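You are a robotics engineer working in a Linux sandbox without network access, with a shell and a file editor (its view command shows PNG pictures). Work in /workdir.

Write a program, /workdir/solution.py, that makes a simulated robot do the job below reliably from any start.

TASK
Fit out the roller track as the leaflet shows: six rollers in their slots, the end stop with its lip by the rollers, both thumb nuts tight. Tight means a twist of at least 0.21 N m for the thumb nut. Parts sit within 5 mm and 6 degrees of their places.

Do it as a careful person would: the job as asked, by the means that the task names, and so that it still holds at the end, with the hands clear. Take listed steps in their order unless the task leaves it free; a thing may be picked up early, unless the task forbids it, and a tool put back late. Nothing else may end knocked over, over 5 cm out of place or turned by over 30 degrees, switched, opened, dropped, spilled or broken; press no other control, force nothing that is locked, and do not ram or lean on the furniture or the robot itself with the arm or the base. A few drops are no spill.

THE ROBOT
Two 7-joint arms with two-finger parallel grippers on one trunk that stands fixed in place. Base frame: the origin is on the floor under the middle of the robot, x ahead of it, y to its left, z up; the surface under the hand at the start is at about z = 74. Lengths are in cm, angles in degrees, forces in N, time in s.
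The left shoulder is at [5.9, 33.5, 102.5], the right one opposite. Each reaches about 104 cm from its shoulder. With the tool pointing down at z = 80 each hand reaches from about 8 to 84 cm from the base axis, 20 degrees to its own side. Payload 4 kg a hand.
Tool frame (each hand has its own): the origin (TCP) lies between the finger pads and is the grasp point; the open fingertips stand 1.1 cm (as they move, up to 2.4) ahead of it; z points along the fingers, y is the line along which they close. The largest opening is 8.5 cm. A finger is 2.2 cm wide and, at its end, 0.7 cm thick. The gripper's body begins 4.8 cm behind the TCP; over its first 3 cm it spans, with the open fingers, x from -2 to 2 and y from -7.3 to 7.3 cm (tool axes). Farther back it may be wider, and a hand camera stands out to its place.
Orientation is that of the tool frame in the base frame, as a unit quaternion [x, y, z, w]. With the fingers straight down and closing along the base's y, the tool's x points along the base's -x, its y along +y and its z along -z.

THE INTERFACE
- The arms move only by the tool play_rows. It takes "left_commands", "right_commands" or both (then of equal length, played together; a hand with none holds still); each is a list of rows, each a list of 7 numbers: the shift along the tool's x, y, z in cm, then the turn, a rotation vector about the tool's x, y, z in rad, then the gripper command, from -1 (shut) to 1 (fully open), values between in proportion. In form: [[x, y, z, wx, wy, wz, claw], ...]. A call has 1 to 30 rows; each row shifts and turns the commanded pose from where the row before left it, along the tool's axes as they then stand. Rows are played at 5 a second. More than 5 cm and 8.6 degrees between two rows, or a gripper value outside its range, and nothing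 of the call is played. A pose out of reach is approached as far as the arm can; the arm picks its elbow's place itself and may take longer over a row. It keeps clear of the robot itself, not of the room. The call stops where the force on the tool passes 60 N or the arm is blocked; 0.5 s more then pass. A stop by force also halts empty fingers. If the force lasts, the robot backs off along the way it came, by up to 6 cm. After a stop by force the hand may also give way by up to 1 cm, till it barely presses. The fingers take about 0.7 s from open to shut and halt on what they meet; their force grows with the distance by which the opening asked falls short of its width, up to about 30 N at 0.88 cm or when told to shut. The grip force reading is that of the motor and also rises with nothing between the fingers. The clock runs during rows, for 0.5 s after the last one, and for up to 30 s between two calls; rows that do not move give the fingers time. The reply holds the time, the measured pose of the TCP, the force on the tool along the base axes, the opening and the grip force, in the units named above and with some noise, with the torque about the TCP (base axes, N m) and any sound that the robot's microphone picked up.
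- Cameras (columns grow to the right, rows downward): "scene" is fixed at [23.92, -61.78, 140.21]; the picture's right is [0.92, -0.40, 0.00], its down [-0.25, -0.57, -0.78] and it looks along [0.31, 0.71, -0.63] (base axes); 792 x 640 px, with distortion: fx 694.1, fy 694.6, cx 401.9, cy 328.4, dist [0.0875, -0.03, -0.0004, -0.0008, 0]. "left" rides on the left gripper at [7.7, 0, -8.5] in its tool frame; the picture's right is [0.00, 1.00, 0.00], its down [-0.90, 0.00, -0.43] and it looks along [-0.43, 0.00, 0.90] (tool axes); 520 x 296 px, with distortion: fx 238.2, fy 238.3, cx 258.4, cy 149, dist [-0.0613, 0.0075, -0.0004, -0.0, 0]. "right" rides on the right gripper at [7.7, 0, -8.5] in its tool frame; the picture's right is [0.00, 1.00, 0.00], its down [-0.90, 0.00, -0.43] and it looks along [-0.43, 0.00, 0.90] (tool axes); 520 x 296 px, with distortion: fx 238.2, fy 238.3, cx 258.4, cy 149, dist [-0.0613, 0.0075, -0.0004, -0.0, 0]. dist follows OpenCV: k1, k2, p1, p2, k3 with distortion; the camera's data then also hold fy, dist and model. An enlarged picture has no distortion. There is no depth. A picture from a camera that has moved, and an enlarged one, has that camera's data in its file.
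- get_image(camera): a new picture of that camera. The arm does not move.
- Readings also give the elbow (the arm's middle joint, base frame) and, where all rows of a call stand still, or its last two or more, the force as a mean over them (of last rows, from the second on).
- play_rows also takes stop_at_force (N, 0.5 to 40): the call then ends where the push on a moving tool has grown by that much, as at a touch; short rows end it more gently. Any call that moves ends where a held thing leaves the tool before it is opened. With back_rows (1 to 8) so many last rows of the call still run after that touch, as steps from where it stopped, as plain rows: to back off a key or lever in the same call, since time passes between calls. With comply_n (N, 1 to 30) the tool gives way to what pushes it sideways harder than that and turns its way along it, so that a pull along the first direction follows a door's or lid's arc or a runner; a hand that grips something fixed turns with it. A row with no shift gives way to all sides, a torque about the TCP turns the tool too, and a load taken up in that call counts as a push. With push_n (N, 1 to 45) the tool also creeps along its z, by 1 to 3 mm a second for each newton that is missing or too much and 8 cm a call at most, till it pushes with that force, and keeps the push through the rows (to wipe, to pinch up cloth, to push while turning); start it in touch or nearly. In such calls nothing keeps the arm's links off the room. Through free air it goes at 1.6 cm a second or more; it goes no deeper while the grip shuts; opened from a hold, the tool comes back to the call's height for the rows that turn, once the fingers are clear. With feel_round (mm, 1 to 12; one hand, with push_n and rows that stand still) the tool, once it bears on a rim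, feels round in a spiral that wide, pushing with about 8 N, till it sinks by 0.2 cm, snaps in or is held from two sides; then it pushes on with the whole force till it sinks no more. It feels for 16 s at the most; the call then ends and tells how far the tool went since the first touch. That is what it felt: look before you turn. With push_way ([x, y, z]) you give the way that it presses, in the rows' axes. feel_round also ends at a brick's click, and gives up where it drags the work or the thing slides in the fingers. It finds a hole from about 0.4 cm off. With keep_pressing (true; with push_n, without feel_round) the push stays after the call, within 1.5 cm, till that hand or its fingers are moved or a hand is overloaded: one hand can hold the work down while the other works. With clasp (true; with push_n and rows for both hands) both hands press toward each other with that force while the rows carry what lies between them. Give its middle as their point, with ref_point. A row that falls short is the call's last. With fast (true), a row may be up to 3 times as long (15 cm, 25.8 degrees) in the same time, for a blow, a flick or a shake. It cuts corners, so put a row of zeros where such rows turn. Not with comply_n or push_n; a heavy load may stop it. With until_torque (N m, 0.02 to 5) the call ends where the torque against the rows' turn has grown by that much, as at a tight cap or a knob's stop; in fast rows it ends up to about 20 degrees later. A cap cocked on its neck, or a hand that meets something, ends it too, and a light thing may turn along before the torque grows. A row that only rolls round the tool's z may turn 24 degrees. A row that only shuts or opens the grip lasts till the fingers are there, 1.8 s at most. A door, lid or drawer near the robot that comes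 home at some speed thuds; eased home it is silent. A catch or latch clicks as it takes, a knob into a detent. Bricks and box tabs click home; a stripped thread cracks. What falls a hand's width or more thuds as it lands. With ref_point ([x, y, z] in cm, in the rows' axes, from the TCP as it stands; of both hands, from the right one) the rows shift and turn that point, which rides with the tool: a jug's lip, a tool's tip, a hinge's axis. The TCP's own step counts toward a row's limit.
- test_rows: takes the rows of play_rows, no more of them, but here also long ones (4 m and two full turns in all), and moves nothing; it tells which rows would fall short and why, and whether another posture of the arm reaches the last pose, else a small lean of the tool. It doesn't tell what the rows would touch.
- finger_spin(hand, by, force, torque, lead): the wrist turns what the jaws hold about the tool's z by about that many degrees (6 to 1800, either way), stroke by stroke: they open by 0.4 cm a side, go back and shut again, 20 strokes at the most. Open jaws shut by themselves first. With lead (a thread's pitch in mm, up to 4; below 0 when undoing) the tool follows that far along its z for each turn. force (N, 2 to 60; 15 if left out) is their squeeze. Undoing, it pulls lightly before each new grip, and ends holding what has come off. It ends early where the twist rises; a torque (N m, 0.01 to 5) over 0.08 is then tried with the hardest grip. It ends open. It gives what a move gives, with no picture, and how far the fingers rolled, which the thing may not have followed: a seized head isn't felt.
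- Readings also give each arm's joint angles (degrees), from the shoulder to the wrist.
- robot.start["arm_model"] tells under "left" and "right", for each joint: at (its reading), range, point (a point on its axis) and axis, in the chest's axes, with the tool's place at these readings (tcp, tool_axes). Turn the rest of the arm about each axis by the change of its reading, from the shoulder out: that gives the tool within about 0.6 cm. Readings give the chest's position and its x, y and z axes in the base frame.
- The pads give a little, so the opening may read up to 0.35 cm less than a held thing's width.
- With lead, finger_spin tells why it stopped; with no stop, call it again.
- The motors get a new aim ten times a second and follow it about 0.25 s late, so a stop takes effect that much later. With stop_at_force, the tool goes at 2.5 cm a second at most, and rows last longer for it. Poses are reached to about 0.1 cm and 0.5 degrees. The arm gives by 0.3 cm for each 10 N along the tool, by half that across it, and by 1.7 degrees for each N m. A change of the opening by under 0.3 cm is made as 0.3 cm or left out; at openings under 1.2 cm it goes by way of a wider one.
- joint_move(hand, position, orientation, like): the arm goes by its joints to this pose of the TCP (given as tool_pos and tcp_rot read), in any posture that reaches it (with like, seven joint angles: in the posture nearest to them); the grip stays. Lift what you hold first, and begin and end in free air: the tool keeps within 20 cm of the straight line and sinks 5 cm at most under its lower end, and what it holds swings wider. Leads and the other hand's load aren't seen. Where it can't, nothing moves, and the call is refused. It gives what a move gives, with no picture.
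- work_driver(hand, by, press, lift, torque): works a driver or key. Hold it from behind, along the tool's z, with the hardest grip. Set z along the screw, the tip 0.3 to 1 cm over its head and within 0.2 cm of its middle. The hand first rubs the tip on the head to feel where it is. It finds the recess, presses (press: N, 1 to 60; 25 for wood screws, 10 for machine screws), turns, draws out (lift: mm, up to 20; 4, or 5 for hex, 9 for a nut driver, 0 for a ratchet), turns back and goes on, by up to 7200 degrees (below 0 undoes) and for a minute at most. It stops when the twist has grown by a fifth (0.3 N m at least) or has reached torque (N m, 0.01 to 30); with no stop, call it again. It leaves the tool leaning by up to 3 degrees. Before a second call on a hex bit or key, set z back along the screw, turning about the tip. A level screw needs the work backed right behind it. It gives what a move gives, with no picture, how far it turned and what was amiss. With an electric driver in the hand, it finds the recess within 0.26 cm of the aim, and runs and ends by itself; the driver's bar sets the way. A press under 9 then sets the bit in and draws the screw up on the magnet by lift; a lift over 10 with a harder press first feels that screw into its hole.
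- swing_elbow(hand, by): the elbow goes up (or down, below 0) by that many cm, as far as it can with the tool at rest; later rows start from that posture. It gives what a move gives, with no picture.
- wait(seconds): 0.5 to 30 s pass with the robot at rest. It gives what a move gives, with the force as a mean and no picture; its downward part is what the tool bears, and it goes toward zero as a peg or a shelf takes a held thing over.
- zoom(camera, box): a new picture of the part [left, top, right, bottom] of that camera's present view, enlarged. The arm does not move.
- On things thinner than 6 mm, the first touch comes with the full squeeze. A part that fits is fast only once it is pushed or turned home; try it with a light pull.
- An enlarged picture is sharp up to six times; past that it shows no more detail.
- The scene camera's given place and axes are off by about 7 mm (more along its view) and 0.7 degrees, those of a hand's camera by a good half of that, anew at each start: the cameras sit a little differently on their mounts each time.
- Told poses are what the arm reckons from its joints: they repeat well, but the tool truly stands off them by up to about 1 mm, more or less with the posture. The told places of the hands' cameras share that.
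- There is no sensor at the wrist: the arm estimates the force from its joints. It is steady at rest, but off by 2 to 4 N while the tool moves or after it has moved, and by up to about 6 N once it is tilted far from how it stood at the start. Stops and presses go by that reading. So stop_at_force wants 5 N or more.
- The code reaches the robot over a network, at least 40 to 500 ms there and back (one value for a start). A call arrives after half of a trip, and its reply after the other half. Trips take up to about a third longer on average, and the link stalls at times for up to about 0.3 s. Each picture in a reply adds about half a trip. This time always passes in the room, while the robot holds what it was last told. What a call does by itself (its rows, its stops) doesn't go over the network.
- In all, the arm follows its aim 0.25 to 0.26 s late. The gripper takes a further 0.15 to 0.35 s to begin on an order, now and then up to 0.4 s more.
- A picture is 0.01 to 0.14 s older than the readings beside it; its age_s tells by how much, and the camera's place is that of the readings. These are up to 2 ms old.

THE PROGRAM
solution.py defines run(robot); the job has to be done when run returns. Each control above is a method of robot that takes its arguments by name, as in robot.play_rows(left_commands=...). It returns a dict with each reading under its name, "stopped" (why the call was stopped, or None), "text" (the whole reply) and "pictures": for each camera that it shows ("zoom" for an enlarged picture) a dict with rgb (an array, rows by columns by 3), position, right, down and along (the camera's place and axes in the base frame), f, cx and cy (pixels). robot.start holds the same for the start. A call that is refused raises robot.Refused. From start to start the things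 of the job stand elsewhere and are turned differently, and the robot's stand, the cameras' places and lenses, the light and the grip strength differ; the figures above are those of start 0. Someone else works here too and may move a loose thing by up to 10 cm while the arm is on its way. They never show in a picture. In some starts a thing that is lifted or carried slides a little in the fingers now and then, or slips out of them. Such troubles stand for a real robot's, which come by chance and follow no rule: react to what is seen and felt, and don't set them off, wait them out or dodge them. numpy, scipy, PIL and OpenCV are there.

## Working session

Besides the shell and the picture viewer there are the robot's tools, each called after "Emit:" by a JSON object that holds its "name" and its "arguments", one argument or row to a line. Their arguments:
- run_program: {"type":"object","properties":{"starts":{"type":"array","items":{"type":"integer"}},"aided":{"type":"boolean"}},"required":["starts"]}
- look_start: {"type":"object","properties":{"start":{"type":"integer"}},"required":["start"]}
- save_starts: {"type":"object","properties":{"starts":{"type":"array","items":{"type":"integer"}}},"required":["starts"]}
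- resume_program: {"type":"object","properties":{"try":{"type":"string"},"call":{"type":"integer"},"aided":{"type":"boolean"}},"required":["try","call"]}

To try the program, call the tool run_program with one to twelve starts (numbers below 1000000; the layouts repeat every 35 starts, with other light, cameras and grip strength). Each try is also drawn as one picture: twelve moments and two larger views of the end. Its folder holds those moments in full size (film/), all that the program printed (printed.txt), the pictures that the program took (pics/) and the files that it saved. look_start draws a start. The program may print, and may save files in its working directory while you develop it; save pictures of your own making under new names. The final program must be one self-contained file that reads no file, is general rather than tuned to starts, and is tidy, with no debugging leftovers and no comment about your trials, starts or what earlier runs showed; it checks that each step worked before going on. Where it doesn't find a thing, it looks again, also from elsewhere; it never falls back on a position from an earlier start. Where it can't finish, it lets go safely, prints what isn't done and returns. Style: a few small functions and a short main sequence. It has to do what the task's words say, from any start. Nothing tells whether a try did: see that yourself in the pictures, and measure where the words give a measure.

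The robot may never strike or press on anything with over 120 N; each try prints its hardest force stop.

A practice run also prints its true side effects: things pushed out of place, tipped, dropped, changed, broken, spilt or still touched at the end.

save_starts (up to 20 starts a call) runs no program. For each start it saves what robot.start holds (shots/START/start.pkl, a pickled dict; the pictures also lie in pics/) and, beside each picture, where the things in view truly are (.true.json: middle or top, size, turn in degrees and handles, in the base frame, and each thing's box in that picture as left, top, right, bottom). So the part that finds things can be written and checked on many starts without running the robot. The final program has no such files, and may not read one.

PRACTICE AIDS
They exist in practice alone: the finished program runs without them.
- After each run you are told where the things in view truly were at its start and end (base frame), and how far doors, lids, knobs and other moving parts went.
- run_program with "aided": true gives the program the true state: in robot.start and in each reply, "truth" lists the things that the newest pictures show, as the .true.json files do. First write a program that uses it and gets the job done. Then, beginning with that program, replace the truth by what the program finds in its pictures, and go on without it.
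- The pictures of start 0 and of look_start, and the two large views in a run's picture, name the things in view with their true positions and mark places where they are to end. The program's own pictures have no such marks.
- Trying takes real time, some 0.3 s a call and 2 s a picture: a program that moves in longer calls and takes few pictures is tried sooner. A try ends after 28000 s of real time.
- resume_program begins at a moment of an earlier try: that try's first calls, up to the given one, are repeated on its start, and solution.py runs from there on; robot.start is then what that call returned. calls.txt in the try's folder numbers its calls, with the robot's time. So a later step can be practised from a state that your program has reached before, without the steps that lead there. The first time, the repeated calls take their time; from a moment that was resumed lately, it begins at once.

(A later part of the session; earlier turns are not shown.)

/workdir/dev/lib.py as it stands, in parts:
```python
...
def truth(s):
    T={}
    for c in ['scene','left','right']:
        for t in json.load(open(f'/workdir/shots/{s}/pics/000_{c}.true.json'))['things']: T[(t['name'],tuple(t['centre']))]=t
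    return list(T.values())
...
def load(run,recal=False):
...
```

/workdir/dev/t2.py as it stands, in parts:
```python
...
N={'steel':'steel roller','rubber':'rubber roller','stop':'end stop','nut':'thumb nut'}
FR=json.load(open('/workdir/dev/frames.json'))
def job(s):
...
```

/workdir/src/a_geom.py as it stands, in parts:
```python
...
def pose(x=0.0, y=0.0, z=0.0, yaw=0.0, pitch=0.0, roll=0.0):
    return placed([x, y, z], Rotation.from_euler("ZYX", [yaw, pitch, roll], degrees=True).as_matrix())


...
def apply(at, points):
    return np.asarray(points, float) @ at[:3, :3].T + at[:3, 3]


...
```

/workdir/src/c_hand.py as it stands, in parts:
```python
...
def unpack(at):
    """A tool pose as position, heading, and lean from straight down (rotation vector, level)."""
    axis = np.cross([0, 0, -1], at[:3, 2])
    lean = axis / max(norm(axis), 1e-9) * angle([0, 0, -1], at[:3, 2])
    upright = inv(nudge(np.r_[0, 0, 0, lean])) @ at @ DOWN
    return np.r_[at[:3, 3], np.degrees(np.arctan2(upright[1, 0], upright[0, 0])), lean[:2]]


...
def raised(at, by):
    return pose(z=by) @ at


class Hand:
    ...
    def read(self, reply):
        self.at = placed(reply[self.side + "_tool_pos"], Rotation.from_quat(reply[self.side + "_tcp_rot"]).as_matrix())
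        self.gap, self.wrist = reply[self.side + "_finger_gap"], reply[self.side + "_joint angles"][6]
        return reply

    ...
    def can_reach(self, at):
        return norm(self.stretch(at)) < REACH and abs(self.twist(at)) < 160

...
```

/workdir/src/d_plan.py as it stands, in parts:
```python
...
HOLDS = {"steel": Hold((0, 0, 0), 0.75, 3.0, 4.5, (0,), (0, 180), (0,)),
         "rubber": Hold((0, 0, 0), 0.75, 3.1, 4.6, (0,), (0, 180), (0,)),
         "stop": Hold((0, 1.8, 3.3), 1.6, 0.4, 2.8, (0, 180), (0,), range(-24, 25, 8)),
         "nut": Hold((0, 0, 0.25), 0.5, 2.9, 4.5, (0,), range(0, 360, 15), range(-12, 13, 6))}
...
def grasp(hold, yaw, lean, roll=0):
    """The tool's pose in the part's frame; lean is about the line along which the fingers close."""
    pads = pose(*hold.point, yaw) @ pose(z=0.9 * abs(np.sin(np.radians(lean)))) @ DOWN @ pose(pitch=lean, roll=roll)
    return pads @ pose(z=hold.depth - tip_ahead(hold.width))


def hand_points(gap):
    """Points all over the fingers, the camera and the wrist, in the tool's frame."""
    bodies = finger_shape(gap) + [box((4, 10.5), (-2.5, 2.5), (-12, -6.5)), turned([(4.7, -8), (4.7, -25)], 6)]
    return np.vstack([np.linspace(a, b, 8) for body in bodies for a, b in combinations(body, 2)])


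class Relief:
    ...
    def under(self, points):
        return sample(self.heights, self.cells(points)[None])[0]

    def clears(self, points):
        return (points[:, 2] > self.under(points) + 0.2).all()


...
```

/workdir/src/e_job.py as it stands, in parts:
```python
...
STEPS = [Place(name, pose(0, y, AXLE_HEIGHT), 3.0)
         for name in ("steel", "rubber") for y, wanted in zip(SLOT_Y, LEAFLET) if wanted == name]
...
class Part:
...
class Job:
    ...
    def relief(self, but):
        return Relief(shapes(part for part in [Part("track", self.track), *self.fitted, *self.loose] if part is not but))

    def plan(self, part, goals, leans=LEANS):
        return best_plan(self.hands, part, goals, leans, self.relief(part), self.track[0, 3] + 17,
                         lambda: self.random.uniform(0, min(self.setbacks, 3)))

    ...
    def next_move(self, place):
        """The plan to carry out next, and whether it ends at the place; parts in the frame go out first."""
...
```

```bash
cd /workdir && cat src/b_vision.py
```

```text
# ---------------------------------------------------------------- seeing

# colour: the class of the outline's inside; faint: weight of an edge that parts no classes;
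# patches: (class, outline of the patch, share that must show it, or must not if below 0);
# holes: lighter spots within the outline
Kind = namedtuple("Kind", "shape colour faint heights yaws patches holes", defaults=(0.0, (), (), (), ()))


def strip(xs, ys):
    return box(xs, ys, [0])[[0, 1, 3, 2], :2]


def disc(radius, x=0.0, y=0.0):
    return turned([(radius, 0)], 12)[:, :2] + (x, y)


def roller_kind(radius, colour, share):
    patches = [(colour, strip(xs, (-1.1, 1.1)), share) for xs in ((-6, -2), (-2, 2), (2, 6))]
    patches += [(colour, strip((-6, 6), ys), -0.6) for ys in ((-2.9, -2.1), (2.1, 2.9))]
    patches += [(colour, strip((x, x + 1), (-1.3, 1.3)), -0.5) for x in (-8.2, 7.2)]
    patches += [("plain", strip((-6.2, 6.2), (-1.2, 1.2)), 0.7)]
    gleams = [box((6.5 * side, 7.9 * side), (-0.14, 0.14), [0.4]) for side in (1, -1)]
    return Kind(roller_shape(radius), "plain" if colour == "shiny" else "shade", 0.3, (2.3, 1.5, 4.0, 5.4), range(0, 180, 5), patches, gleams)


KINDS = {
    "track": Kind(track_shape(), "blue", 0.0, (0.0,), range(0, 360, 4),
                  [("blue", strip((x, x + 2), (y, y + 16)), 0.4) for x in (-9, 7) for y in (1, 18)]
                  + [("blue", strip((-8, 8), (-2.5, 1.5)), 0.5), ("blue", strip((-6, 6), (33, 35)), 0.3),
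                     ("blue", strip((-4, 4), (7, 31)), -0.7)]),
    "steel": roller_kind(1.51, "shiny", 0.2),
    "rubber": roller_kind(1.55, "dark", 0.7),
    "stop": Kind(stop_shape(), "orange", 0.0, (0.0, 5.0), range(0, 180, 5),
                 [("orange", strip((x, x + 6), (-1.7, 1.7)), 0.6) for x in (-9, -3, 3)]
                 + [("orange", strip((x, x + 1.5), (-2, 2)), -0.6) for x in (-11.5, 10)],
                 [turned([(0.5, STOP_PLATE / 2)]) + (x, 0, 0) for x in (-STUD_X, STUD_X)]),
    "nut": Kind(nut_shape(), "shade", 0.0, (0.8, 6.2), [0],
                [("dark", disc(1.2), 0.75)] + [("dark", disc(0.7, *at), -0.25) for at in disc(2.8)[::2]]),
}


def ramp(value, low, high):
    return np.clip((value - low) / (high - low), 0, 1)


class View:
    """A hand camera's picture without distortion, scaled so that the table is (1, 1, 1)."""

    def __init__(self, hand, picture):
        self.hand, self.f, self.centre = hand, picture["f"], np.array([picture["cx"], picture["cy"]])
        axes = Rotation.from_matrix(np.c_[picture["right"], picture["down"], picture["along"]]).as_matrix()
        self.tool, self.told = hand.at, placed(apply(hand.at, [7.7, 0, -8.5]), axes)
        rgb = picture["rgb"].astype(np.float32)
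        if "dist" in picture:
            lens, pinhole = (np.array([[self.f, 0, picture["cx"]], [0, fy, picture["cy"]], [0, 0, 1]])
                             for fy in (picture["fy"], self.f))
            maps = cv2.initUndistortRectifyMap(lens, np.array(picture["dist"], float), None, pinhole,
                                               rgb.shape[1::-1], cv2.CV_32FC1)
            rgb = cv2.remap(rgb, *maps, cv2.INTER_CUBIC, borderMode=cv2.BORDER_REPLICATE)
        if hand.white is None:
            hand.white = np.median(rgb[:len(rgb) // 2].reshape(-1, 3), axis=0)
        self.rgb = cv2.GaussianBlur(np.maximum(rgb, 0) / hand.white, (0, 0), 0.6)
        self.classes = self.classify()
        self.free = np.ones(rgb.shape[:2], np.float32)

    @property
    def camera(self):
        return self.told @ self.hand.mount

    def without(self, things, margin=0.012):
        """The same view, blind where it shows these things (shape, pose)."""
        hidden = self.cover([self.project(apply(at, body)) for shape, at in things for body in shape])
        view = copy(self)
        view.free = self.free * (1 - cv2.dilate(hidden, np.ones((int(self.f * margin) * 2 + 1,) * 2, np.uint8)))
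        return view

    def classify(self):
        red, green, blue = cv2.split(cv2.GaussianBlur(self.rgb, (0, 0), 0.6))
        light = (red + green + blue) / 3
        warmth = (red - blue) / (red + blue + 0.2)
        plain = ramp(abs(warmth), 0.2, 0.1)
        return {"blue": ramp(-warmth, 0.1, 0.25), "plain": plain, "light": light,
                "orange": ramp((red - green) / (red + green + 0.1), 0.17, 0.27),
                "dark": ramp(light, 0.62, 0.42) * plain, "shade": np.clip(-np.log(light + 0.02), 0, 2) * plain}

    def project(self, points):
        """Pixels of points in the base frame; far outside the picture for those behind the camera."""
        camera = self.camera
        local = (points - camera[:3, 3]) @ camera[:3, :3]
        depth = local[..., 2:]
        return np.where(depth > 1.0, local[..., :2] / np.maximum(depth, 1.0) * self.f + self.centre, -1e5)

    def cover(self, bodies, scale=1):
        """Mask of what the projected bodies cover."""
        mask = np.zeros(np.array(self.rgb.shape[:2]) * scale, np.uint8)
        for pixels in bodies:
            pixels = pixels[pixels[:, 0] > -1e5]
            if len(pixels) > 2:
                hull = cv2.convexHull(np.round(((pixels + 0.5) * scale - 0.5) * 16).astype(np.int32))
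                cv2.fillConvexPoly(mask, hull, 1, shift=4)
        return mask


def sample(image, pixels):
    return cv2.remap(image, pixels.astype(np.float32), None, cv2.INTER_LINEAR)


def rim(body, pixels, step):
    """Points along the outline of a convex body, and the outward normals there."""
    start = cv2.convexHull(pixels.astype(np.float32), returnPoints=False)[:, 0]
    end = np.roll(start, -1)
    edge = pixels[end] - pixels[start]
    length = norm(edge, axis=1) + 1e-9
    walk = np.arange(step / 2, length.sum(), step) if pixels.min() > -1e4 else []
    k = np.searchsorted(length.cumsum(), walk)
    left = ((length.cumsum()[k] - walk) / length[k])[:, None]
    return np.c_[body[start[k]] * left + body[end[k]] * (1 - left), edge[k, ::-1] * (1, -1) / length[k, None]]


def outline(view, kind, at):
    """Points of the shape on its outline in the view, their pixels, and the outward normals there."""
    bodies = [view.project(apply(at, body)) for body in kind.shape]
    step = np.clip(np.ptp(np.vstack(bodies), axis=0).max() / 16, 1.0, 3.0)
    outer = np.vstack([rim(body, pixels, step) for body, pixels in zip(kind.shape, bodies)])
    inner = [rim(hole, view.project(apply(at, hole)), step / 2) * (1, 1, 1, -1, -1) for hole in kind.holes]
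    points, normals = np.hsplit(np.vstack([outer, *inner]), [3])
    pixels = view.project(apply(at, points))
    keep = ((pixels > 3) & (pixels < np.array(view.rgb.shape[1::-1]) - 4)).all(axis=1)
    if keep.any():
        beside = pixels[keep, None] + normals[keep, None] * np.array([1.2, 2.5])[:, None]
        covered = sample(view.cover(bodies, 2), beside * 2 + 0.5).any(axis=1) & (np.flatnonzero(keep) < len(outer))
        keep[keep] = ~covered & (sample(view.free, beside) > 0.9).all(axis=1)
    return points[keep], pixels[keep], normals[keep]


def find_edges(view, kind, pixels, normals, reach):
    """How far along each normal the object's edge lies, and whether there is one."""
    steps = np.arange(-np.ceil(reach) - 2.5, np.ceil(reach) + 2.6, 0.5)
    line = pixels[:, None] + normals[:, None] * steps[:, None]
    rgb, inside, free = (sample(image, line) for image in (view.rgb, view.classes[kind.colour], view.free))
    change = norm(rgb[:, 2:-6] - rgb[:, 6:-2], axis=2)
    parting = (np.maximum(inside[:, :-8] - inside[:, 8:], 0) + kind.faint) * free[:, 4:-4]
    before, here, after = change[:, :-2], change[:, 1:-1], change[:, 2:]
    steps, noise = steps[5:-5], 0.03 + 0.07 * rgb[:, 5:-5].mean(axis=2)
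    strength = np.sqrt(here) * parting[:, 1:-1] * (here >= before) * (here >= after) * (here > noise) * (parting[:, 1:-1] > 0.25)
    best = np.arange(len(pixels)), (strength * (1 - 0.3 * abs(steps) / steps[-1])).argmax(axis=1)
    fine = (after[best] - before[best]) / np.maximum(2 * here[best] - before[best] - after[best], 1e-6)
    return steps[best[1]] + np.clip(fine, -1, 1) / 4, strength[best] > 0


def edge_matches(view, kind, at, reach):
    """Outline points with the edges found within reach (cm) of them, and the number of points tried."""
    points, pixels, normals = outline(view, kind, at)
    if not len(points):
        return points, pixels, normals, 0
    scale = view.f / np.median(norm(apply(at, points) - view.told[:3, 3], axis=1))
    offset, found = find_edges(view, kind, pixels, normals, max(reach * scale, 1.5))
    return points[found], (pixels + normals * offset[:, None])[found], normals[found], len(points)


def adjust(sights, poses, count, reach):
    """The numbers x, each about 1 at most, that lay the outlines on the edges; and the share that lies there.

    sights: pairs of view and kind; poses(x): the thing's pose for each of them.
    """
    x, share = np.zeros(count), 0.0

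    def misses(x):
        return np.concatenate([((view.project(apply(at, points)) - edges) * normals).sum(axis=1)
                               for (view, _), at, (points, edges, normals, _) in zip(sights, poses(x), matches)])

    for near in (reach, reach * 0.7, reach * 0.4, 0.15, 0.1):
        matches = [edge_matches(*sight, at, near) for sight, at in zip(sights, poses(x))]
        trust = np.concatenate([np.full(len(points), 80 / max(tried, 40)) for points, _, _, tried in matches])
        if len(trust) < 12:
            return x, 0.0
        miss = misses(x)
        slopes = np.array([(misses(x + step) - miss) * 100 for step in np.eye(count) / 100])
        for soft in max(0.5, near * 4) * np.array([2, 1, 1, 1]):
            weighted = slopes * trust / (1 + (miss / soft) ** 2)
            step = -np.linalg.solve(weighted @ slopes.T + np.eye(count), weighted @ miss + x)
            x, miss = x + step, miss + step @ slopes
        share = (abs(miss) < 1.0).sum() / sum(match[3] for match in matches)
    return x, share


def fit(views, kind, at, freedom, pivot=np.eye(4), reach=0.5):
    """The pose near this one whose outline lies on the views' edges, and the share that does.

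    freedom: how far it may plausibly shift along and turn about the axes of the pivot, which rides on it.
    """
    def poses(x):
        return [at @ pivot @ nudge(x * freedom) @ inv(pivot)] * len(views)

    x, share = adjust([(view, kind) for view in views], poses, 6, reach)
    return poses(x)[0], share


def align(view, kind, at, moves):
    """Of the poses at @ move, the one whose outline meets the most edges."""
    points, _, normals = outline(view, kind, at)
    if len(points) < 8:
        return at
    poses = at @ moves
    pixels = view.project(points @ poses[:, :3, :3].transpose(0, 2, 1) + poses[:, None, :3, 3])
    change = norm(sample(view.rgb, pixels - normals * 1.5) - sample(view.rgb, pixels + normals * 1.5), axis=2)
    inside, outside = (sample(view.classes[kind.colour], pixels + normals * k) for k in (-2.5, 2.5))
    parting = np.maximum(inside - outside, 0) + kind.faint * inside
    evidence = np.sqrt(np.minimum(change, 0.8)) * np.minimum(parting, 0.6) * sample(view.free, pixels)
    return poses[evidence.sum(axis=1).argmax()]


def moves(**ranges):
    """All poses on a grid; each keyword of pose() gives (from, to, step)."""
    steps = [np.arange(low, high + step / 2, step) for low, high, step in ranges.values()]
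    return np.array([pose(**dict(zip(ranges, values))) for values in product(*steps)])


def from_above(view, height, xs, ys):
    """The view's classes on a level grid at this height over the table; 0 where nothing is seen."""
    pixels = view.project(np.stack([*np.meshgrid(xs, ys), np.full((len(ys), len(xs)), TABLE + height)], axis=-1))
    maps = {name: sample(image, pixels) for name, image in {**view.classes, "free": view.free}.items()}
    wide = cv2.getStructuringElement(cv2.MORPH_ELLIPSE, (int(3.4 / (xs[1] - xs[0])) | 1,) * 2)
    streak = cv2.morphologyEx(maps["light"], cv2.MORPH_TOPHAT, wide)
    maps["shiny"] = ramp(streak, 0.15, 0.35) * ramp(maps["light"], 0.8, 1.0) * maps["plain"]
    return {name: image * maps["free"] for name, image in maps.items()}


def search(view, kind, height, middle, span, cell=0.3):
    """Poses at this height where the view shows the kind's patches of colour, best first."""
    xs, ys = (np.arange(m - s, m + s, cell) for m, s in zip(middle, span))
    maps = from_above(view, height, xs, ys)
    half = int(max(norm(corners, axis=1).max() for _, corners, _ in kind.patches) / cell) + 2
    best, best_yaw = np.zeros((2, len(ys), len(xs)), np.float32)
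    for yaw in kind.yaws:
        total, fits = 0.0, True
        for name, corners, need in kind.patches:
            kernel = np.zeros((2 * half + 1, 2 * half + 1), np.float32)
            cv2.fillConvexPoly(kernel, np.round(corners @ pose(yaw=yaw)[:2, :2].T / cell + half).astype(np.int32), 1)
            seen, shown = (cv2.filter2D(maps[key], -1, kernel / kernel.sum(), borderType=cv2.BORDER_CONSTANT)
                           for key in ("free", name))
            share = shown / np.maximum(seen, 0.4)
            share = share if need > 0 else 1 - share
            total, fits = total + share * (0.5 + 0.5 * seen), fits & (share > abs(need))
            if not fits.any():
                break
        best_yaw[total * fits > best] = yaw
        best = np.maximum(best, total * fits)
    found = []
    while best.max() > 0 and len(found) < 10:
        row, column = np.unravel_index(cv2.GaussianBlur(best, (0, 0), 1).argmax(), best.shape)
        found.append(pose(xs[column], ys[row], TABLE + height, best_yaw[row, column]))
        cv2.circle(best, (int(column), int(row)), int(2.5 / cell), 0, -1)
    return found


PADS = Kind([box((-0.95, 0.95), ys, zs) * (1, side, 1) for side in (1, -1)
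             for ys, zs in (((4.21, 5.02), (0.4, 0.94)), ((4.21, 4.22), (-2.3, 0.94)))], "shade")
SLIDES = {"track": moves(x=(-2, 2, 0.5), y=(-4, 4, 0.5), yaw=(-4, 4, 1)), "nut": moves(x=(-0.8, 0.8, 0.2), y=(-0.8, 0.8, 0.2))}
SLIDES["steel"] = SLIDES["rubber"] = SLIDES["stop"] = moves(x=(-3, 3, 0.25), y=(-1, 1, 0.2), yaw=(-6, 6, 1.5))
FREEDOM = {"track": [1, 1, 0, 0, 0, 2], "stop": [1, 1, 0.1, 0.3, 0.3, 3], "nut": [0.5, 0.5, 0.03, 0, 0, 0]}
FREEDOM["steel"] = FREEDOM["rubber"] = [1, 1, 0.1, 0, 0.4, 3]


def calibrate(views, track):
    """Find how a camera sits on its mount, from where its views show the wide open pads and the track."""
    hand, bare = views[0].hand, [copy(view) for view in views]
    hand.mount, camera = np.eye(4), inv(views[0].tool) @ views[0].told
    for view in bare:
        view.free = np.ones_like(view.free)
    shifts = camera @ moves(x=(-0.8, 0.8, 0.1), y=(-0.8, 0.8, 0.1), z=(-1.6, 1.6, 0.4)) @ inv(camera)
    hand.mount = np.median([inv(view.told) @ view.tool @ inv(align(view, PADS, view.tool, shifts)) @ view.told for view in bare], axis=0)
    track = fit(views, KINDS["track"], align(views[0], KINDS["track"], track, SLIDES["track"]), FREEDOM["track"], reach=0.8)[0]

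    def poses(x):
        things = [view.tool for view in views] + [track @ nudge(x[6:] * FREEDOM["track"])] * len(views)
        return [view.camera @ inv(view.camera @ nudge(x[:6] * 0.35)) @ at for view, at in zip(views * 2, things)]

    sights = [(view, PADS) for view in bare] + [(view, KINDS["track"]) for view in views]
    hand.mount = hand.mount @ nudge(adjust(sights, poses, 12, 0.35)[0][:6] * 0.35)


def resembles(view, name, at):
    """Whether enough of it is in sight and, for a roller, an axle stands out and the drum is of its kind."""
    def shown(image, xs, ys):
        return sample(image, view.project(apply(at, box(xs, ys, [0]))).reshape(len(xs), len(ys), 2))

    if sample(view.free, view.project(apply(at, np.vstack(KINDS[name].shape)))[None]).mean() < 0.45:
        return False
    if name not in LEAFLET:
        return True
    light = view.classes["light"]
    ends = [shown(light, side * np.array([7.3, 7.5, 7.7]), np.linspace(-0.9, 0.9, 13)).mean(axis=0) for side in (1, -1)]
    axle = max(end[4:9].max() - max(end[:4].min(), end[9:].min()) for end in ends)
    streak = np.median(shown(light, np.linspace(-5, 5, 11), np.linspace(-1.1, 1.1, 12)), axis=0).max()
    return axle > 0.13 and (streak > 0.75) == (name == "steel")


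def measure(view, name, at):
    """The pose near this one at which the view shows such a thing, and how surely (0 to 1)."""
    starts = at, align(view, KINDS[name], at, SLIDES[name])
    at, share = max((fit([view], KINDS[name], start, FREEDOM[name]) for start in starts), key=lambda one: one[1])
    return at, share * resembles(view, name, at)


def detect(views, name, heights, middle, span):
    """The poses at which the views show such a thing; those on which most views agree come first."""
    seen, found = [], []
    for view, height in product(views, heights):
        for guess in search(view, KINDS[name], height, middle, span, 0.5 if name == "track" else 0.3):
            turns = (0, 180) if name == "stop" else (0,)
            at, share = max((measure(view, name, guess @ pose(yaw=turn)) for turn in turns), key=lambda one: one[1])
            seen += [(at, share, view)] * int(share > 0.55)

    def support(at, share, _):
        return share / 2 + sum({view: other for there, other, view in seen if apart(at, there) < 1}.values())

    for at, _, _ in sorted(seen, key=lambda one: -support(*one)):
        found += [at] * all(apart(at, other) > 2.5 for other in found)
    return found


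def locate(views, name, at):
    """The pose near this one on which all views agree, now free in height too."""
    return fit(views, KINDS[name], at, np.maximum(FREEDOM[name], [0, 0, 0.5, 0, 0, 0]), reach=0.3)[0]
```

```bash
cd /workdir && cat dev/lib.py dev/t37.py dev/lg.sh dev/st.py dev/sub.py; ls runs; ls dev
```

```text
import pickle,json,time,sys
import glob
exec(''.join(open(f).read() for f in sorted(glob.glob('/workdir/src/[a-e]_*.py'))))
np.set_printoptions(precision=2,suppress=True,linewidth=200)
class FH:
    def __init__(s,at,gap=8.5): s.at=at;s.gap=gap;s.white=None;s.mount=np.eye(4);s.calibrated=False
def start_views(s):
    d=pickle.load(open(f'/workdir/shots/{s}/start.pkl','rb'))
    return [View(FH(placed(d[h+'_tool_pos'],Rotation.from_quat(d[h+'_tcp_rot']).as_matrix())),d['pictures'][h]) for h in('left','right')]
def truth(s):
    T={}
    for c in ['scene','left','right']:
        for t in json.load(open(f'/workdir/shots/{s}/pics/000_{c}.true.json'))['things']: T[(t['name'],tuple(t['centre']))]=t
    return list(T.values())
def ypr(T): return np.r_[T[:3,3],Rotation.from_matrix(T[:3,:3]).as_euler('ZYX',degrees=True)]
def draw(v,items=(),k=2,gain=110):
    im=cv2.resize(np.clip(v.rgb[:,:,::-1]*gain+(1-v.free[...,None])*[0,0,40],0,255).astype('u1'),None,fx=k,fy=k,interpolation=cv2.INTER_CUBIC)
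    for shape,at,col in items:
        for p in outline(v,shape if isinstance(shape,Kind) else Kind(shape,'x'),at)[1]: cv2.circle(im,tuple(np.round((p+.5)*k-.5).astype(int).tolist()),0,col,-1)
    return im
def grid(ims,cols,out='/workdir/dev/a.png'):
    H=max(i.shape[0] for i in ims);W=max(i.shape[1] for i in ims)
    ims=[np.pad(i,((0,H-i.shape[0]),(0,W-i.shape[1]),(0,0))) for i in ims]
    while len(ims)%cols: ims.append(ims[0]*0)
    cv2.imwrite(out,np.vstack([np.hstack(ims[i:i+cols]) for i in range(0,len(ims),cols)]))
def load(run,recal=False):
    d=pickle.load(open(glob.glob(f'/workdir/runs/{run}*/log.pkl')[0],'rb'));out={};H={}
    for p in d['pics']:
        c=p['camera'];pic=dict(p['picture']);pic['rgb']=cv2.imdecode(pic['rgb'],1)
        if c=='scene': continue
        st=p['state']
        if c not in H:
            H[c]=h=FH(None);h.mount,h.white,h.track=d['hands'][c];h.side=c
        h=H[c];h.at=placed(st[c+'_tool_pos'],Rotation.from_quat(st[c+'_tcp_rot']).as_matrix());h.gap=st[c+'_finger_gap']
        v=View(h,pic).without([(finger_shape(h.gap),h.at)]);v.truth=p['truth'];v.n=p['n'];v.gap=h.gap;v.zoom='dist' not in pic;out[p['n']]=v
    if recal:
        for c,h in H.items(): calibrate([v for n,v in out.items() if v.hand is h and v.gap>8.45 and 3<n<=28],pose(*h.track[:2,3],74))
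    return out
def true_track(V):
    T=next(iter(V.values())).hand.track; return pose(round(T[0,3]/5)*5,round((T[1,3]+8.8)/5)*5-8.8,74)
NAMES={'steel roller':'steel','rubber roller':'rubber','end stop':'stop','thumb nut':'nut'}
def true_parts(v):
    o=[]
    for t in v.truth or []:
        k=NAMES.get(t['name'])
        if k: o.append((k,pose(*np.subtract(t['centre'],[0,0,2.5 if k=='stop' else 0]),t['yaw']+(90 if k=='stop' else -90))))
    return o
# replay of all first surveys: are the top detections the true parts?
exec(open('/workdir/dev/lib.py').read())
import re
for d in sorted(sum((glob.glob(f'/workdir/runs/{a}*') for a in sys.argv[1:]),[])):
    run=d.split('/')[-1];V=load(run);n=int(re.search(r'\[(\d+)\] survey',open(d+'/log.txt').read())[1])
    views=[v for k,v in V.items() if k<=n][-10:];track=views[0].hand.track;true={};t=time.time()
    for v in V.values():
      if v.n<=n:
        for k,at in true_parts(v): true[k,tuple(at[:3,3].round(0))]=at
    out=[]
    for name,c in(('steel',4),('rubber',2),('stop',1),('nut',2)):
        f=detect(views,name,KINDS[name].heights[:1],apply(track,[-1.5,16,0])[:2],(25,56))
        e=[min(apart(a,t) for (k,_),t in true.items() if k==name) for a in f]
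        l=[min(abs(a[2,3]-t[2,3]) for (k,_),t in true.items() if k==name) for a in f[:c]]
        out.append(f'{name} {len(f)}/{c} {max(e[:c]):.1f} {max(l):.1f}'+(' !!!' if len(f)<c or max(e[:c])>1 else '')+''.join(f' fp{ypr(inv(track)@a)[:2].round()}' for a in f[c:]))
    print(run,*out,round(time.time()-t),sep=' | ')
#!/bin/bash
# lg.sh run [from [to]] : compact log without moves ; MOV=1 shows moves
f=$(ls -d /workdir/runs/$1*/log.txt | head -1)
awk -v a=${2:-0} -v b=${3:-99999} -v m=${MOV:-0} '{n=substr($1,2)+0} n>=a && n<=b && (m || $2!=">" || /stopped|finger/)' $f | sed -E "s/ +/ /g; s/\[ /[/g; s/ \]/]/g; s/stopped in row/row/; s/the force on the tool changed by as much as/F/; s/'stop_at_force'/saf/; s/-0\. /0 /g; s/([ [-])0\./\1./g" | cut -c1-${W:-210}
import sys,re,glob,numpy as np
np.set_printoptions(precision=2,suppress=True,linewidth=200)
Z={};tries={}
for d in sorted(sum((glob.glob(f'/workdir/runs/{a}*/log.txt') for a in sys.argv[1:]),[])):
    last=None;out=[];name=None;n=0;per=[]
    for l in open(d):
        if m:=re.match(r'\[(\d+)\] PLAN (\w+) (\w+) (\w+)',l):
            if name: per.append(f'{name[:3]}{n}')
            name=m[2] if m[4]=='final' else m[2].upper();last=np.zeros(6);n=0;nm=0
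        if "'stop_at_force': 7" in l: n+=1
        if m:=re.match(r'\[(\d+)\] sight (\w+) slip \[([^]]*)\]',l):
            v=np.array(m[3].split(),float);dv=v-last;last=v
            if abs(dv[2])>.3 or abs(dv[4])>6 or abs(dv[0])>.5: out.append(f'[{m[1]}] slide {m[2]} {v[[0,2,4]]} '+''.join(re.findall(r'ERR \[[^]]*\]|tilt \d+',l)))
            if e:=re.search(r'ERR \[([^]]*)\]',l): Z.setdefault('held '+m[2],[]).append(np.array(e[1].split(),float))
        if m:=re.match(r'\[(\d+)\] (gripping|released) (\w+) .*ERR \[([^]]*)\]',l): Z.setdefault(m[2]+' '+m[3],[]).append(np.array(m[4].split(),float))
        if 'left the tool' in l: out.append(l.split()[0]+f' DROP {name} at '+re.search(r't=\S+ (\[[^]]*\])',l)[1])
        elif m:=re.search(r"'heard': '([^']*)'",l): out.append(l.split()[0]+' heard '+m[1])
        if 'SETBACK' in l: out.append(re.sub(r'SETBACK in ','',l.strip()))
    per.append(f'{name and name[:3]}{n}')
    print(d.split('/')[-2],' '.join(per))
    for o in out[:int(__import__('os').environ.get('N',8))]: print('    ',re.sub(' +',' ',o))
for k,v in sorted(Z.items()):
    v=np.array(v);print(k,len(v),'mean',v.mean(0),'sd',v.std(0),'max',abs(v).max(0))
def sub(p,*pairs):
    s=open('/workdir/'+p).read()
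    for a,b in pairs:
        assert a in s,a
        s=s.replace(a,b)
    open('/workdir/'+p,'w').write(s)
def between(p,a,b,new):
    s=open('/workdir/'+p).read();i=s.index(a);j=s.index(b,i) if b else len(s)
    open('/workdir/'+p,'w').write(s[:i]+new+s[j:])
002_start1
004_start0
005_start0
006_start0
007_start36
007_start37
007_start40
007_start42
007_start45
007_start46
007_start47
007_start48
007_start54
007_start59
007_start66
007_start69
008_start45
008_start70
009_start70
010_start70
011_start70
012_start70
013_start70
014_start71
014_start72
014_start73
014_start74
014_start75
014_start76
015_start77
015_start78
015_start79
015_start80
015_start81
015_start82
015_start83
015_start84
015_start85
015_start86
015_start87
015_start94
016_start77
_r.py
a.png
b.png
base.py
build.sh
e1.py
e2.py
e3.py
e4.py
fit2.py
fitdims.py
frames.json
layouts.py
leaf.py
lg.sh
lib.py
m0.png
m1.png
m2.png
mo.py
mont.py
o00.png
o01.png
o02.png
o03.png
o04.png
o05.png
o06.png
o07.png
o08.png
o09.png
o1.txt
o10.png
o11.png
o12.png
o13.png
o14.png
o15.png
o16.png
o17.png
o18.png
o19.png
o2.txt
o20.png
o21.png
o22.png
o23.png
o24.png
o25.png
o26.png
o27.png
o28.png
o29.png
o30.png
o31.png
o32.png
o33.png
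o34.png
o35.png
o36.png
o37.png
rect.py
resume.py
st.py
sub.py
t.txt
t1.py
t10.pkl
t10.py
t11.py
t12.pkl
t12.py
t2.pkl
t2.py
t20.py
t21.py
t22.py
t23.py
t24.py
t25.py
t26.py
t27.py
t28.py
t29.py
t3.py
t30.py
t31.py
t32.py
t33.py
t34.py
t35.py
t36.py
t37.py
t4.py
t5.py
t6.py
t7.py
t8.py
t9.py
tail.py
tri.py
v00.png
v01.png
v02.png
v03.png
v04.png
v05.png
v06.png
v07.png
v08.png
v09.png
v1.py
v10.png
v11.png
v12.png
v13.png
v14.png
v15.png
v16.png
v17.png
v18.png
v19.png
v20.png
v21.png
v22.png
v23.png
v24.png
v25.png
v26.png
v27.png
v28.png
v29.png
v30.png
v31.png
v32.png
v33.png
v34.png
v35.png
v36.png
v37.png
x_-0.3.npy
x_0.3.npy
x_cam.npy
x_tool.npy
```

```bash
cd /workdir && cat > dev/t40.py <<'EOF'
exec(open('/workdir/dev/lib.py').read())
class R: start=pickle.load(open('/workdir/shots/0/start.pkl','rb')); Refused=Exception
def mk(track,nfit):
    j=Job(R); j.track=track
    j.fitted=[Part(p.name, raised(j.track @ p.at, -.7 * (p.name == 'nut'))) for p in STEPS[:nfit]]
    return j
if __name__=='__main__':
    j=mk(pose(60,-8.8,74),8)
    hold=HOLDS['nut']
    part=Part('nut',pose(72,-19.1,74.8)); j.loose=[part]
    rel=j.relief(part)
    for lean in (0,3,6,9,12,15,-12):
        g=grasp(hold,0,lean)
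        for nm,at,gap in(('take',part.at,hold.opening),('give',j.track@STEPS[8].at,hold.width+.7),('give7',j.track@STEPS[7].at,hold.width+.7)):
            o=[]
            for yaw in range(0,360,45):
                P=apply(at@pose(yaw=yaw)@g,hand_points(gap)); o.append((P[:,2]-rel.under(P)).min())
            print(lean,nm,np.array(o))
EOF
python3 dev/t40.py
```

```text
0 take [0.74 0.74 0.74 0.74 0.74 0.74 0.74 0.74]
0 give [1.32 1.32 1.32 0.83 1.32 1.32 1.32 0.83]
0 give7 [1.32 0.83 1.32 1.32 1.32 0.83 1.32 1.32]
3 take [0.72 0.72 0.72 0.72 0.72 0.72 0.72 0.72]
3 give [1.3  1.3  0.79 1.32 1.3  1.32 1.3  0.71]
3 give7 [1.3  1.32 0.79 1.3  1.3  0.71 1.3  1.32]
6 take [0.71 0.71 0.71 0.71 0.71 0.71 0.71 0.71]
6 give [1.29 1.29 0.75 1.33 1.29 1.33 1.29 0.75]
6 give7 [1.29 1.33 0.75 1.29 1.29 0.75 1.29 1.33]
9 take [0.7 0.7 0.7 0.7 0.7 0.7 0.7 0.7]
9 give [1.28 1.28 1.21 1.33 1.28 1.33 1.28 0.92]
9 give7 [1.28 1.33 1.21 1.28 1.28 0.92 1.28 1.33]
12 take [0.69 0.69 0.69 0.69 0.69 0.69 0.69 0.69]
12 give [1.27 1.27 1.16 1.29 1.27 1.29 1.27 1.07]
12 give7 [1.27 1.29 1.16 1.27 1.27 1.07 1.27 1.29]
15 take [0.68 0.68 0.68 0.68 0.68 0.68 0.68 0.68]
15 give [1.27 1.27 0.99 1.27 1.27 1.27 1.27 1.1 ]
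15 give7 [1.27 1.27 0.99 1.27 1.27 1.1  1.27 1.27]
-12 take [0.69 0.69 0.69 0.69 0.69 0.69 0.69 0.69]
-12 give [1.27 1.29 1.27 1.07 1.27 1.27 1.16 1.29]
-12 give7 [1.27 1.07 1.27 1.29 1.27 1.29 1.16 1.27]
```

```bash
cd /workdir && dev/lg.sh 016 | tail -30; cat runs/016_start77/printed.txt | tail; dev/lg.sh 015_start77 160 260 | grep -v '>'
```

```text
[24] survey track [60.03 -18.83 74. .03 . .] mounts [.29 -.33 -.19 -.33] [-.03 .38 -.02 .04] cpu 2
[24] loose nut [72. -19.2 74.8 . .]
[24] Traceback (most recent call last):
 File "solution.py", line 978, in run
 _run(LOG)
 ~~~~^^^^^
 File "solution.py", line 901, in run
 plan = job.plan(part, [job.track @ place.at], (12, -12)); hand = plan.hand
 ^^^^^^^^^
AttributeError: 'NoneType' object has no attribute 'hand'

[24] END cpu 2
Traceback (most recent call last):
  File "solution.py", line 978, in run
    _run(LOG)
    ~~~~^^^^^
  File "solution.py", line 901, in run
    plan = job.plan(part, [job.track @ place.at], (12, -12)); hand = plan.hand
                                                                     ^^^^^^^^^
AttributeError: 'NoneType' object has no attribute 'hand'

[161] measure nut [71.92 -11.85 74.59 . . .] sh .98 [.98 .98] ERR [.22 -.15 -.21] .0 true [71.7, -11.7, 74.8] tilt 0
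[163] gripping nut gap 3.0 ERR [.12 -.09 -.04] .0 true [71.7, -11.7, 74.8] tilt 0
[165] sight nut slip [-.15 0 .15 0 0 -.] goal [.03 .03 . -.01] miss [.23 -.08 5.32 -.08] sh [.71 .71 .82 .76] ERR [-.18 -.04 -.18] .0 true [67.6, -18.8, 86.4] tilt 1
[167] sight nut slip [-.04 0 .03 . . -.] goal [.04 .05 . -.01] miss [-.15 .1 1.2 .1] sh [1. 1. 1. .89] ERR [-.05 .01 -.1] .0 true [67.9, -18.8, 82.2] tilt 1
[174] sight nut slip [-.06 . . . . -.] goal [-.01 .04 . -.02] miss [.09 -.06 -.04 -.04] sh [.82 .82 .76 .89] ERR [-.09 .02 -.04] .0 true [67.6, -18.8, 80.9] tilt 0
[185] measure nut [67.62 -18.76 80.2 -149.97 . .] sh .73 [.73 .73] ERR [.02 .04 -.] .0 true [67.6, -18.8, 80.2] tilt 0
[185] released nut off [.02 -.12 -.16 . . .] ERR [-.05 .07 -.16] .0 true [67.6, -18.8, 80.2] tilt 0
[185] PLAN nut right final cost 16.4 take [72. -19. 77. 180. . .] give [52. -19. 83. -150. 0 .]
[188] measure nut [71.96 -19.13 74.83 . . .] sh .82 [.82 .82] ERR [-.04 -.03 .03] .0 true [72.0, -19.1, 74.8] tilt 0
[190] measure nut [71.86 -19.13 74.67 . . .] sh .60 [.6 .6] ERR [-.14 -.03 -.13] .0 true [72.0, -19.1, 74.8] tilt 0
[192] gripping nut gap 2.96 ERR [-.07 -.03 -.04] .0 true [72.0, -19.1, 74.8] tilt 0
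[194] sight nut slip [-.09 . .06 . . -.] goal [-.03 -.07 . -.02] miss [-.07 .09 5.34 .04] sh [.88 .88 .85 .67] ERR [-.1 -.07 -.06] .0 true [52.4, -18.8, 86.3] tilt 1
[196] sight nut slip [-.05 0 .04 . 0 .] goal [-.03 . . -.01] miss [.05 0 1.13 -.03] sh [.69 .69 .73 .56] ERR [-.05 -.01 -.07] .0 true [52.5, -18.8, 82.1] tilt 0
[202] sight nut slip [-.04 .01 .04 . . -.] goal [-.03 . . -.02] miss [. .02 .02 -.03] sh [.65 .65 .62 .61] ERR [-.01 -.01 .02] .0 true [52.4, -18.8, 80.9] tilt 0
[213] measure nut [52.4 -18.78 80.2 30.03 . .] sh .70 [.7 .7] ERR [. .02 -.] .0 true [52.4, -18.8, 80.2] tilt 0
[213] released nut off [-.06 .11 -.16 . . .] ERR [-.07 .04 -.16] .0 true [52.4, -18.8, 80.2] tilt 0
[215] END cpu 58
```

```bash
cd /workdir && cat > dev/t41.py <<'EOF'
exec(open('/workdir/dev/t40.py').read().split("if __name__")[0])
j=mk(pose(60,-18.8,74),8)
hold=HOLDS['nut']
part=Part('nut',pose(72,-19.2,74.8)); j.loose=[part]
rel=j.relief(part)
for lean in (0,6,12,-12):
  for h in j.hands:
    o=[]
    for yaw in range(0,360,15):
        at=part.at@grasp(hold,yaw,lean)
        P=apply(at,hand_points(hold.opening)); o.append('.' if not h.can_reach(raised(at,3)) else 'o' if rel.clears(P) else 'x')
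    print(lean,h.side,''.join(o))
  print(j.plan(part,[j.track@STEPS[8].at],(lean,)) is not None)
EOF
python3 dev/t41.py
```

```text
0 left ........................
0 right ...xxxxxxxxxoxxxxxxxxxxx
True
6 left ........................
6 right ...xxxxxxxxxxxxxxxxxxxxo
True
12 left ........................
12 right .....xxxxxxxxxxxxxxxxx..
False
-12 left ........................
-12 right ...xxxxxxx.......xxxxxxx
False
```

```bash
cd /workdir && grep -l next_move dev/*.py; cat dev/t36.py; cat dev/t24.py | head -40
```

```text
dev/tail.py
__name__='x';exec(open('/workdir/dev/t35.py').read())
K=dict(KINDS)
for w,b in ((.14,7.9),(.18,7.9),(.22,7.9),(.18,7.95)):
  for n in ('rubber','steel'):
    test(f'{w} {b}',{n:K[n]._replace(holes=[box((6.5*s,b*s),(-w,w),[.4]) for s in(1,-1)])},n)
exec(open('/workdir/dev/lib.py').read())
ims=[]
for a in sys.argv[1:]:
    run,ns=a.split(':');V=load(run)
    for n in map(int,ns.split(',')):
        v=V[min(V,key=lambda k:abs(k-n))]
        im=draw(v,[(KINDS[k],at,(0,255,0)) for k,at in true_parts(v) if apart(at,v.tool)<7],3,150)[130:,450:1100].copy()
        cv2.putText(im,f'{run} {v.n}',(5,20),0,.7,(0,255,255),2);ims.append(im)
grid(ims,3)
```

```bash
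cd /workdir && cat > dev/t42.py <<'EOF'
# offline plan of the whole job on all layouts
exec(open('/workdir/dev/t40.py').read().split("if __name__")[0])
fr=json.load(open('/workdir/dev/frames.json'))
def layout(s):
    P=[]
    for t in truth(s):
        k=NAMES.get(t['name'])
        if k: P.append(Part(k,pose(*np.subtract(t['centre'],[0,0,2.5 if k=='stop' else 0]),t['yaw']+(90 if k=='stop' else -90))))
    f=fr[str(s)] if isinstance(fr,dict) else fr[s]
    return pose(round(f[0]/5)*5,round((f[1]+8.8)/5)*5-8.8,74),P
def play(j,steps):
    out=[]
    j.is_bare=lambda p:True
    for place in steps:
        for k in range(4):
            if not any(p.name==place.name for p in j.loose): out.append(f'?{place.name}'); j.fitted.append(Part(place.name,j.track@place.at)); break
            try: plan,final=j.next_move(place)
            except Setback as e: out.append(f'FAIL {place.name}'); return out
            u=unpack(plan.goal@plan.give);t=unpack(plan.part.at@plan.take)
            out.append(f"{plan.part.name[:3] if final else plan.part.name[:3].upper()}{plan.hand.side[0]}{norm(t[4:]):.0f}/{norm(u[4:]):.0f}")
            plan.part.at=plan.goal
            if final: j.loose.remove(plan.part);j.fitted.append(plan.part);break
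        else: out.append('LOOP');return out
    return out
if __name__=='__main__':
  for s in map(int,sys.argv[1:]) if sys.argv[1:] else range(35):
    T,P=layout(s);j=mk(T,0);j.loose=P;t=time.time()
    print(s,T[:2,3],*play(j,STEPS),f'{time.time()-t:.0f}s',flush=True)
EOF
head -c 300 dev/frames.json; echo; python3 dev/t42.py
```

```text
{"0": [59.5, -9.0, 1.5000000000000002], "1": [59.5, -9.5, 0.0], "2": [59.5, -8.5, 0.0], "3": [59.0, -8.5, 0.0], "4": [59.5, -9.0, 0.0], "5": [64.5, -8.5, 0.0], "6": [59.0, 1.0, 0.0], "7": [59.5, -19.5, 0.0], "8": [59.0, -9.0, -1.5000000000000002], "9": [59.5, -8.5, 0.0], "10": [59.0, -9.0, 0.0], "11
0 [60.  -8.8] NUTl0/0 stel0/0 stel0/0 ster0/0 ster0/0 rubl0/0 rubr0/0 stol0/0 nutr0/0 nutr0/0 3s
1 [60.  -8.8] stel0/0 stel0/0 ster0/0 ster0/0 rubl0/0 rubr0/0 stol0/0 nutr6/0 nutr8/6 1s
2 [60.  -8.8] stel0/0 stel0/0 ster0/0 ster0/0 rubl0/0 rubr0/0 stol0/0 nutr6/0 nutl7/3 1s
3 [60.  -8.8] stel0/0 stel0/0 ster0/0 ster0/0 rubl0/0 rubr0/0 stol0/0 nutl9/9 nutr11/9 2s
4 [60.  -8.8] stel0/0 stel0/0 ster0/0 ster0/0 rubl0/0 rubr0/0 stol4/4 nutr6/0 nutr8/6 1s
5 [65.  -8.8] NUTl0/0 NUTr0/0 stel0/0 stel0/0 ster12/12 ster0/0 rubl0/0 rubr0/0 stol9/4 nutr3/3 nutr0/0 4s
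6 [60.   1.2] stel0/0 stel0/0 stel0/0 ster0/0 rubl0/0 rubr0/0 stol0/0 nutr0/0 nutl6/0 1s
7 [ 60.  -18.8] stel0/0 stel0/0 ster0/0 ster0/0 rubr0/0 rubl0/0 stor18/16 nutr0/0 nutr0/0 1s
8 [60.  -8.8] stel0/0 stel0/0 ster0/0 ster0/0 rubl0/0 rubr0/0 stol0/0 nutr6/0 nutr8/6 1s
9 [60.  -8.8] NUTr0/0 stel0/0 stel0/0 ster0/0 ster0/0 rubl0/0 rubr0/0 stol0/0 nutr0/0 nutr8/6 2s
10 [60.  -8.8] STOl4/4 NUTr0/0 stel0/0 stel0/0 ster0/0 ster0/0 rubl0/0 rubr0/0 stol0/0 nutr0/0 nutl6/0 3s
11 [ 65.  -13.8] stel0/0 stel0/0 ster4/4 ster0/0 rubr0/0 rubl4/4 stor33/32 nutr0/0 NUTr24/24 nutr0/0 1s
12 [ 60.  -13.8] NUTr0/0 stel0/0 stel0/0 ster0/0 ster0/0 rubl0/0 rubr0/0 stol0/0 nutr0/0 nutr7/3 2s
13 [ 65.  -18.8] NUTr0/0 stel0/0 stel0/0 ster0/0 ster0/0 rubr0/0 rubl8/8 stor33/32 nutr0/0 nutr8/6 2s
14 [ 65.  -13.8] NUTr0/0 stel0/0 stel0/0 ster4/4 ster0/0 rubl0/0 rubr0/0 stol12/12 nutr0/0 nutr8/6 2s
15 [60.  -3.8] stel0/0 stel0/0 stel0/0 ster0/0 rubl0/0 rubr0/0 stol0/0 nutl7/3 nutl6/0 1s
16 [60.  -8.8] NUTl0/0 stel0/0 stel0/0 ster0/0 ster0/0 rubl0/0 rubr0/0 stol0/0 nutr0/0 nutr8/6 2s
17 [60.  -8.8] NUTr0/0 stel0/0 stel0/0 ster0/0 ster0/0 rubl0/0 rubr0/0 stol8/8 nutr0/0 nutr0/0 2s
18 [60.   1.2] NUTl0/0 stel0/0 stel0/0 stel0/0 ster0/0 rubl0/0 rubl0/0 stol0/0 nutl0/0 nutl6/0 3s
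19 [ 60.  -13.8] STOl4/4 stel0/0 stel0/0 ster0/0 ster0/0 rubr0/0 rubl0/0 stol0/0 nutr6/0 nutl8/6 1s
20 [ 65.  -18.8] NUTr0/0 stel0/0 stel0/0 ster0/0 ster0/0 rubr0/0 rubl8/8 STOl16/16 stor0/0 nutr0/0 NUTr16/16 nutr0/0 3s
21 [ 60.  -18.8] NUTr0/0 stel0/0 stel0/0 ster0/0 ster0/0 rubr0/0 rubl0/0 stor24/24 nutr0/0 nutr0/0 2s
22 [60.  -3.8] NUTl0/0 stel0/0 stel0/0 ster12/12 ster0/0 rubl0/0 rubr0/0 stol0/0 nutr0/0 nutl6/0 2s
23 [ 65.  -13.8] stel0/0 stel0/0 ster4/4 ster0/0 rubl0/0 FAIL rubber 0s
24 [70.  -8.8] NUTl0/0 NUTl0/0 stel0/0 stel0/0 ster24/24 ster8/8 rubl0/0 rubr4/4 stol20/12 nutr9/9 nutr0/0 4s
25 [ 60.  -13.8] stel0/0 stel0/0 ster0/0 ster0/0 rubl0/0 rubr0/0 stol0/0 nutr6/0 nutr0/0 1s
26 [60.  -8.8] NUTl0/0 stel0/0 stel0/0 ster0/0 ster0/0 rubr0/0 rubl0/0 stol0/0 nutr0/0 nutr6/0 3s
27 [60.  -3.8] NUTl0/0 NUTl0/0 stel0/0 stel0/0 stel8/8 ster0/0 rubl0/0 rubr0/0 stol0/0 nutr0/0 nutr0/0 6s
28 [ 65.  -13.8] NUTr0/0 stel0/0 stel0/0 ster4/4 ster0/0 rubl0/0 rubr0/0 stol14/12 nutr0/0 NUTr24/24 nutr0/0 3s
29 [60.  -8.8] stel0/0 stel0/0 ster0/0 ster0/0 rubl0/0 rubr0/0 stol8/8 nutr0/0 nutr8/6 1s
30 [60.  -8.8] NUTl0/0 stel0/0 stel0/0 ster0/0 ster0/0 rubl0/0 rubr0/0 stol0/0 nutr0/0 nutr6/0 3s
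31 [ 65.  -13.8] NUTr4/4 stel0/0 stel0/0 ster4/4 ster0/0 rubr0/0 rubl4/4 stor33/32 nutr0/0 nutr0/0 3s
32 [60.  -8.8] stel0/0 stel0/0 ster0/0 ster0/0 rubr0/0 rubl0/0 stol0/0 nutr0/0 nutr13/12 1s
33 [60.  -8.8] NUTl0/0 stel0/0 stel0/0 ster0/0 ster0/0 rubl0/0 rubr0/0 stol0/0 nutr0/0 nutr6/0 2s
34 [60.  -8.8] STOl0/0 stel0/0 stel0/0 ster0/0 ster0/0 rubl0/0 rubr0/0 stor0/0 nutr6/0 nutr0/0 1s
```

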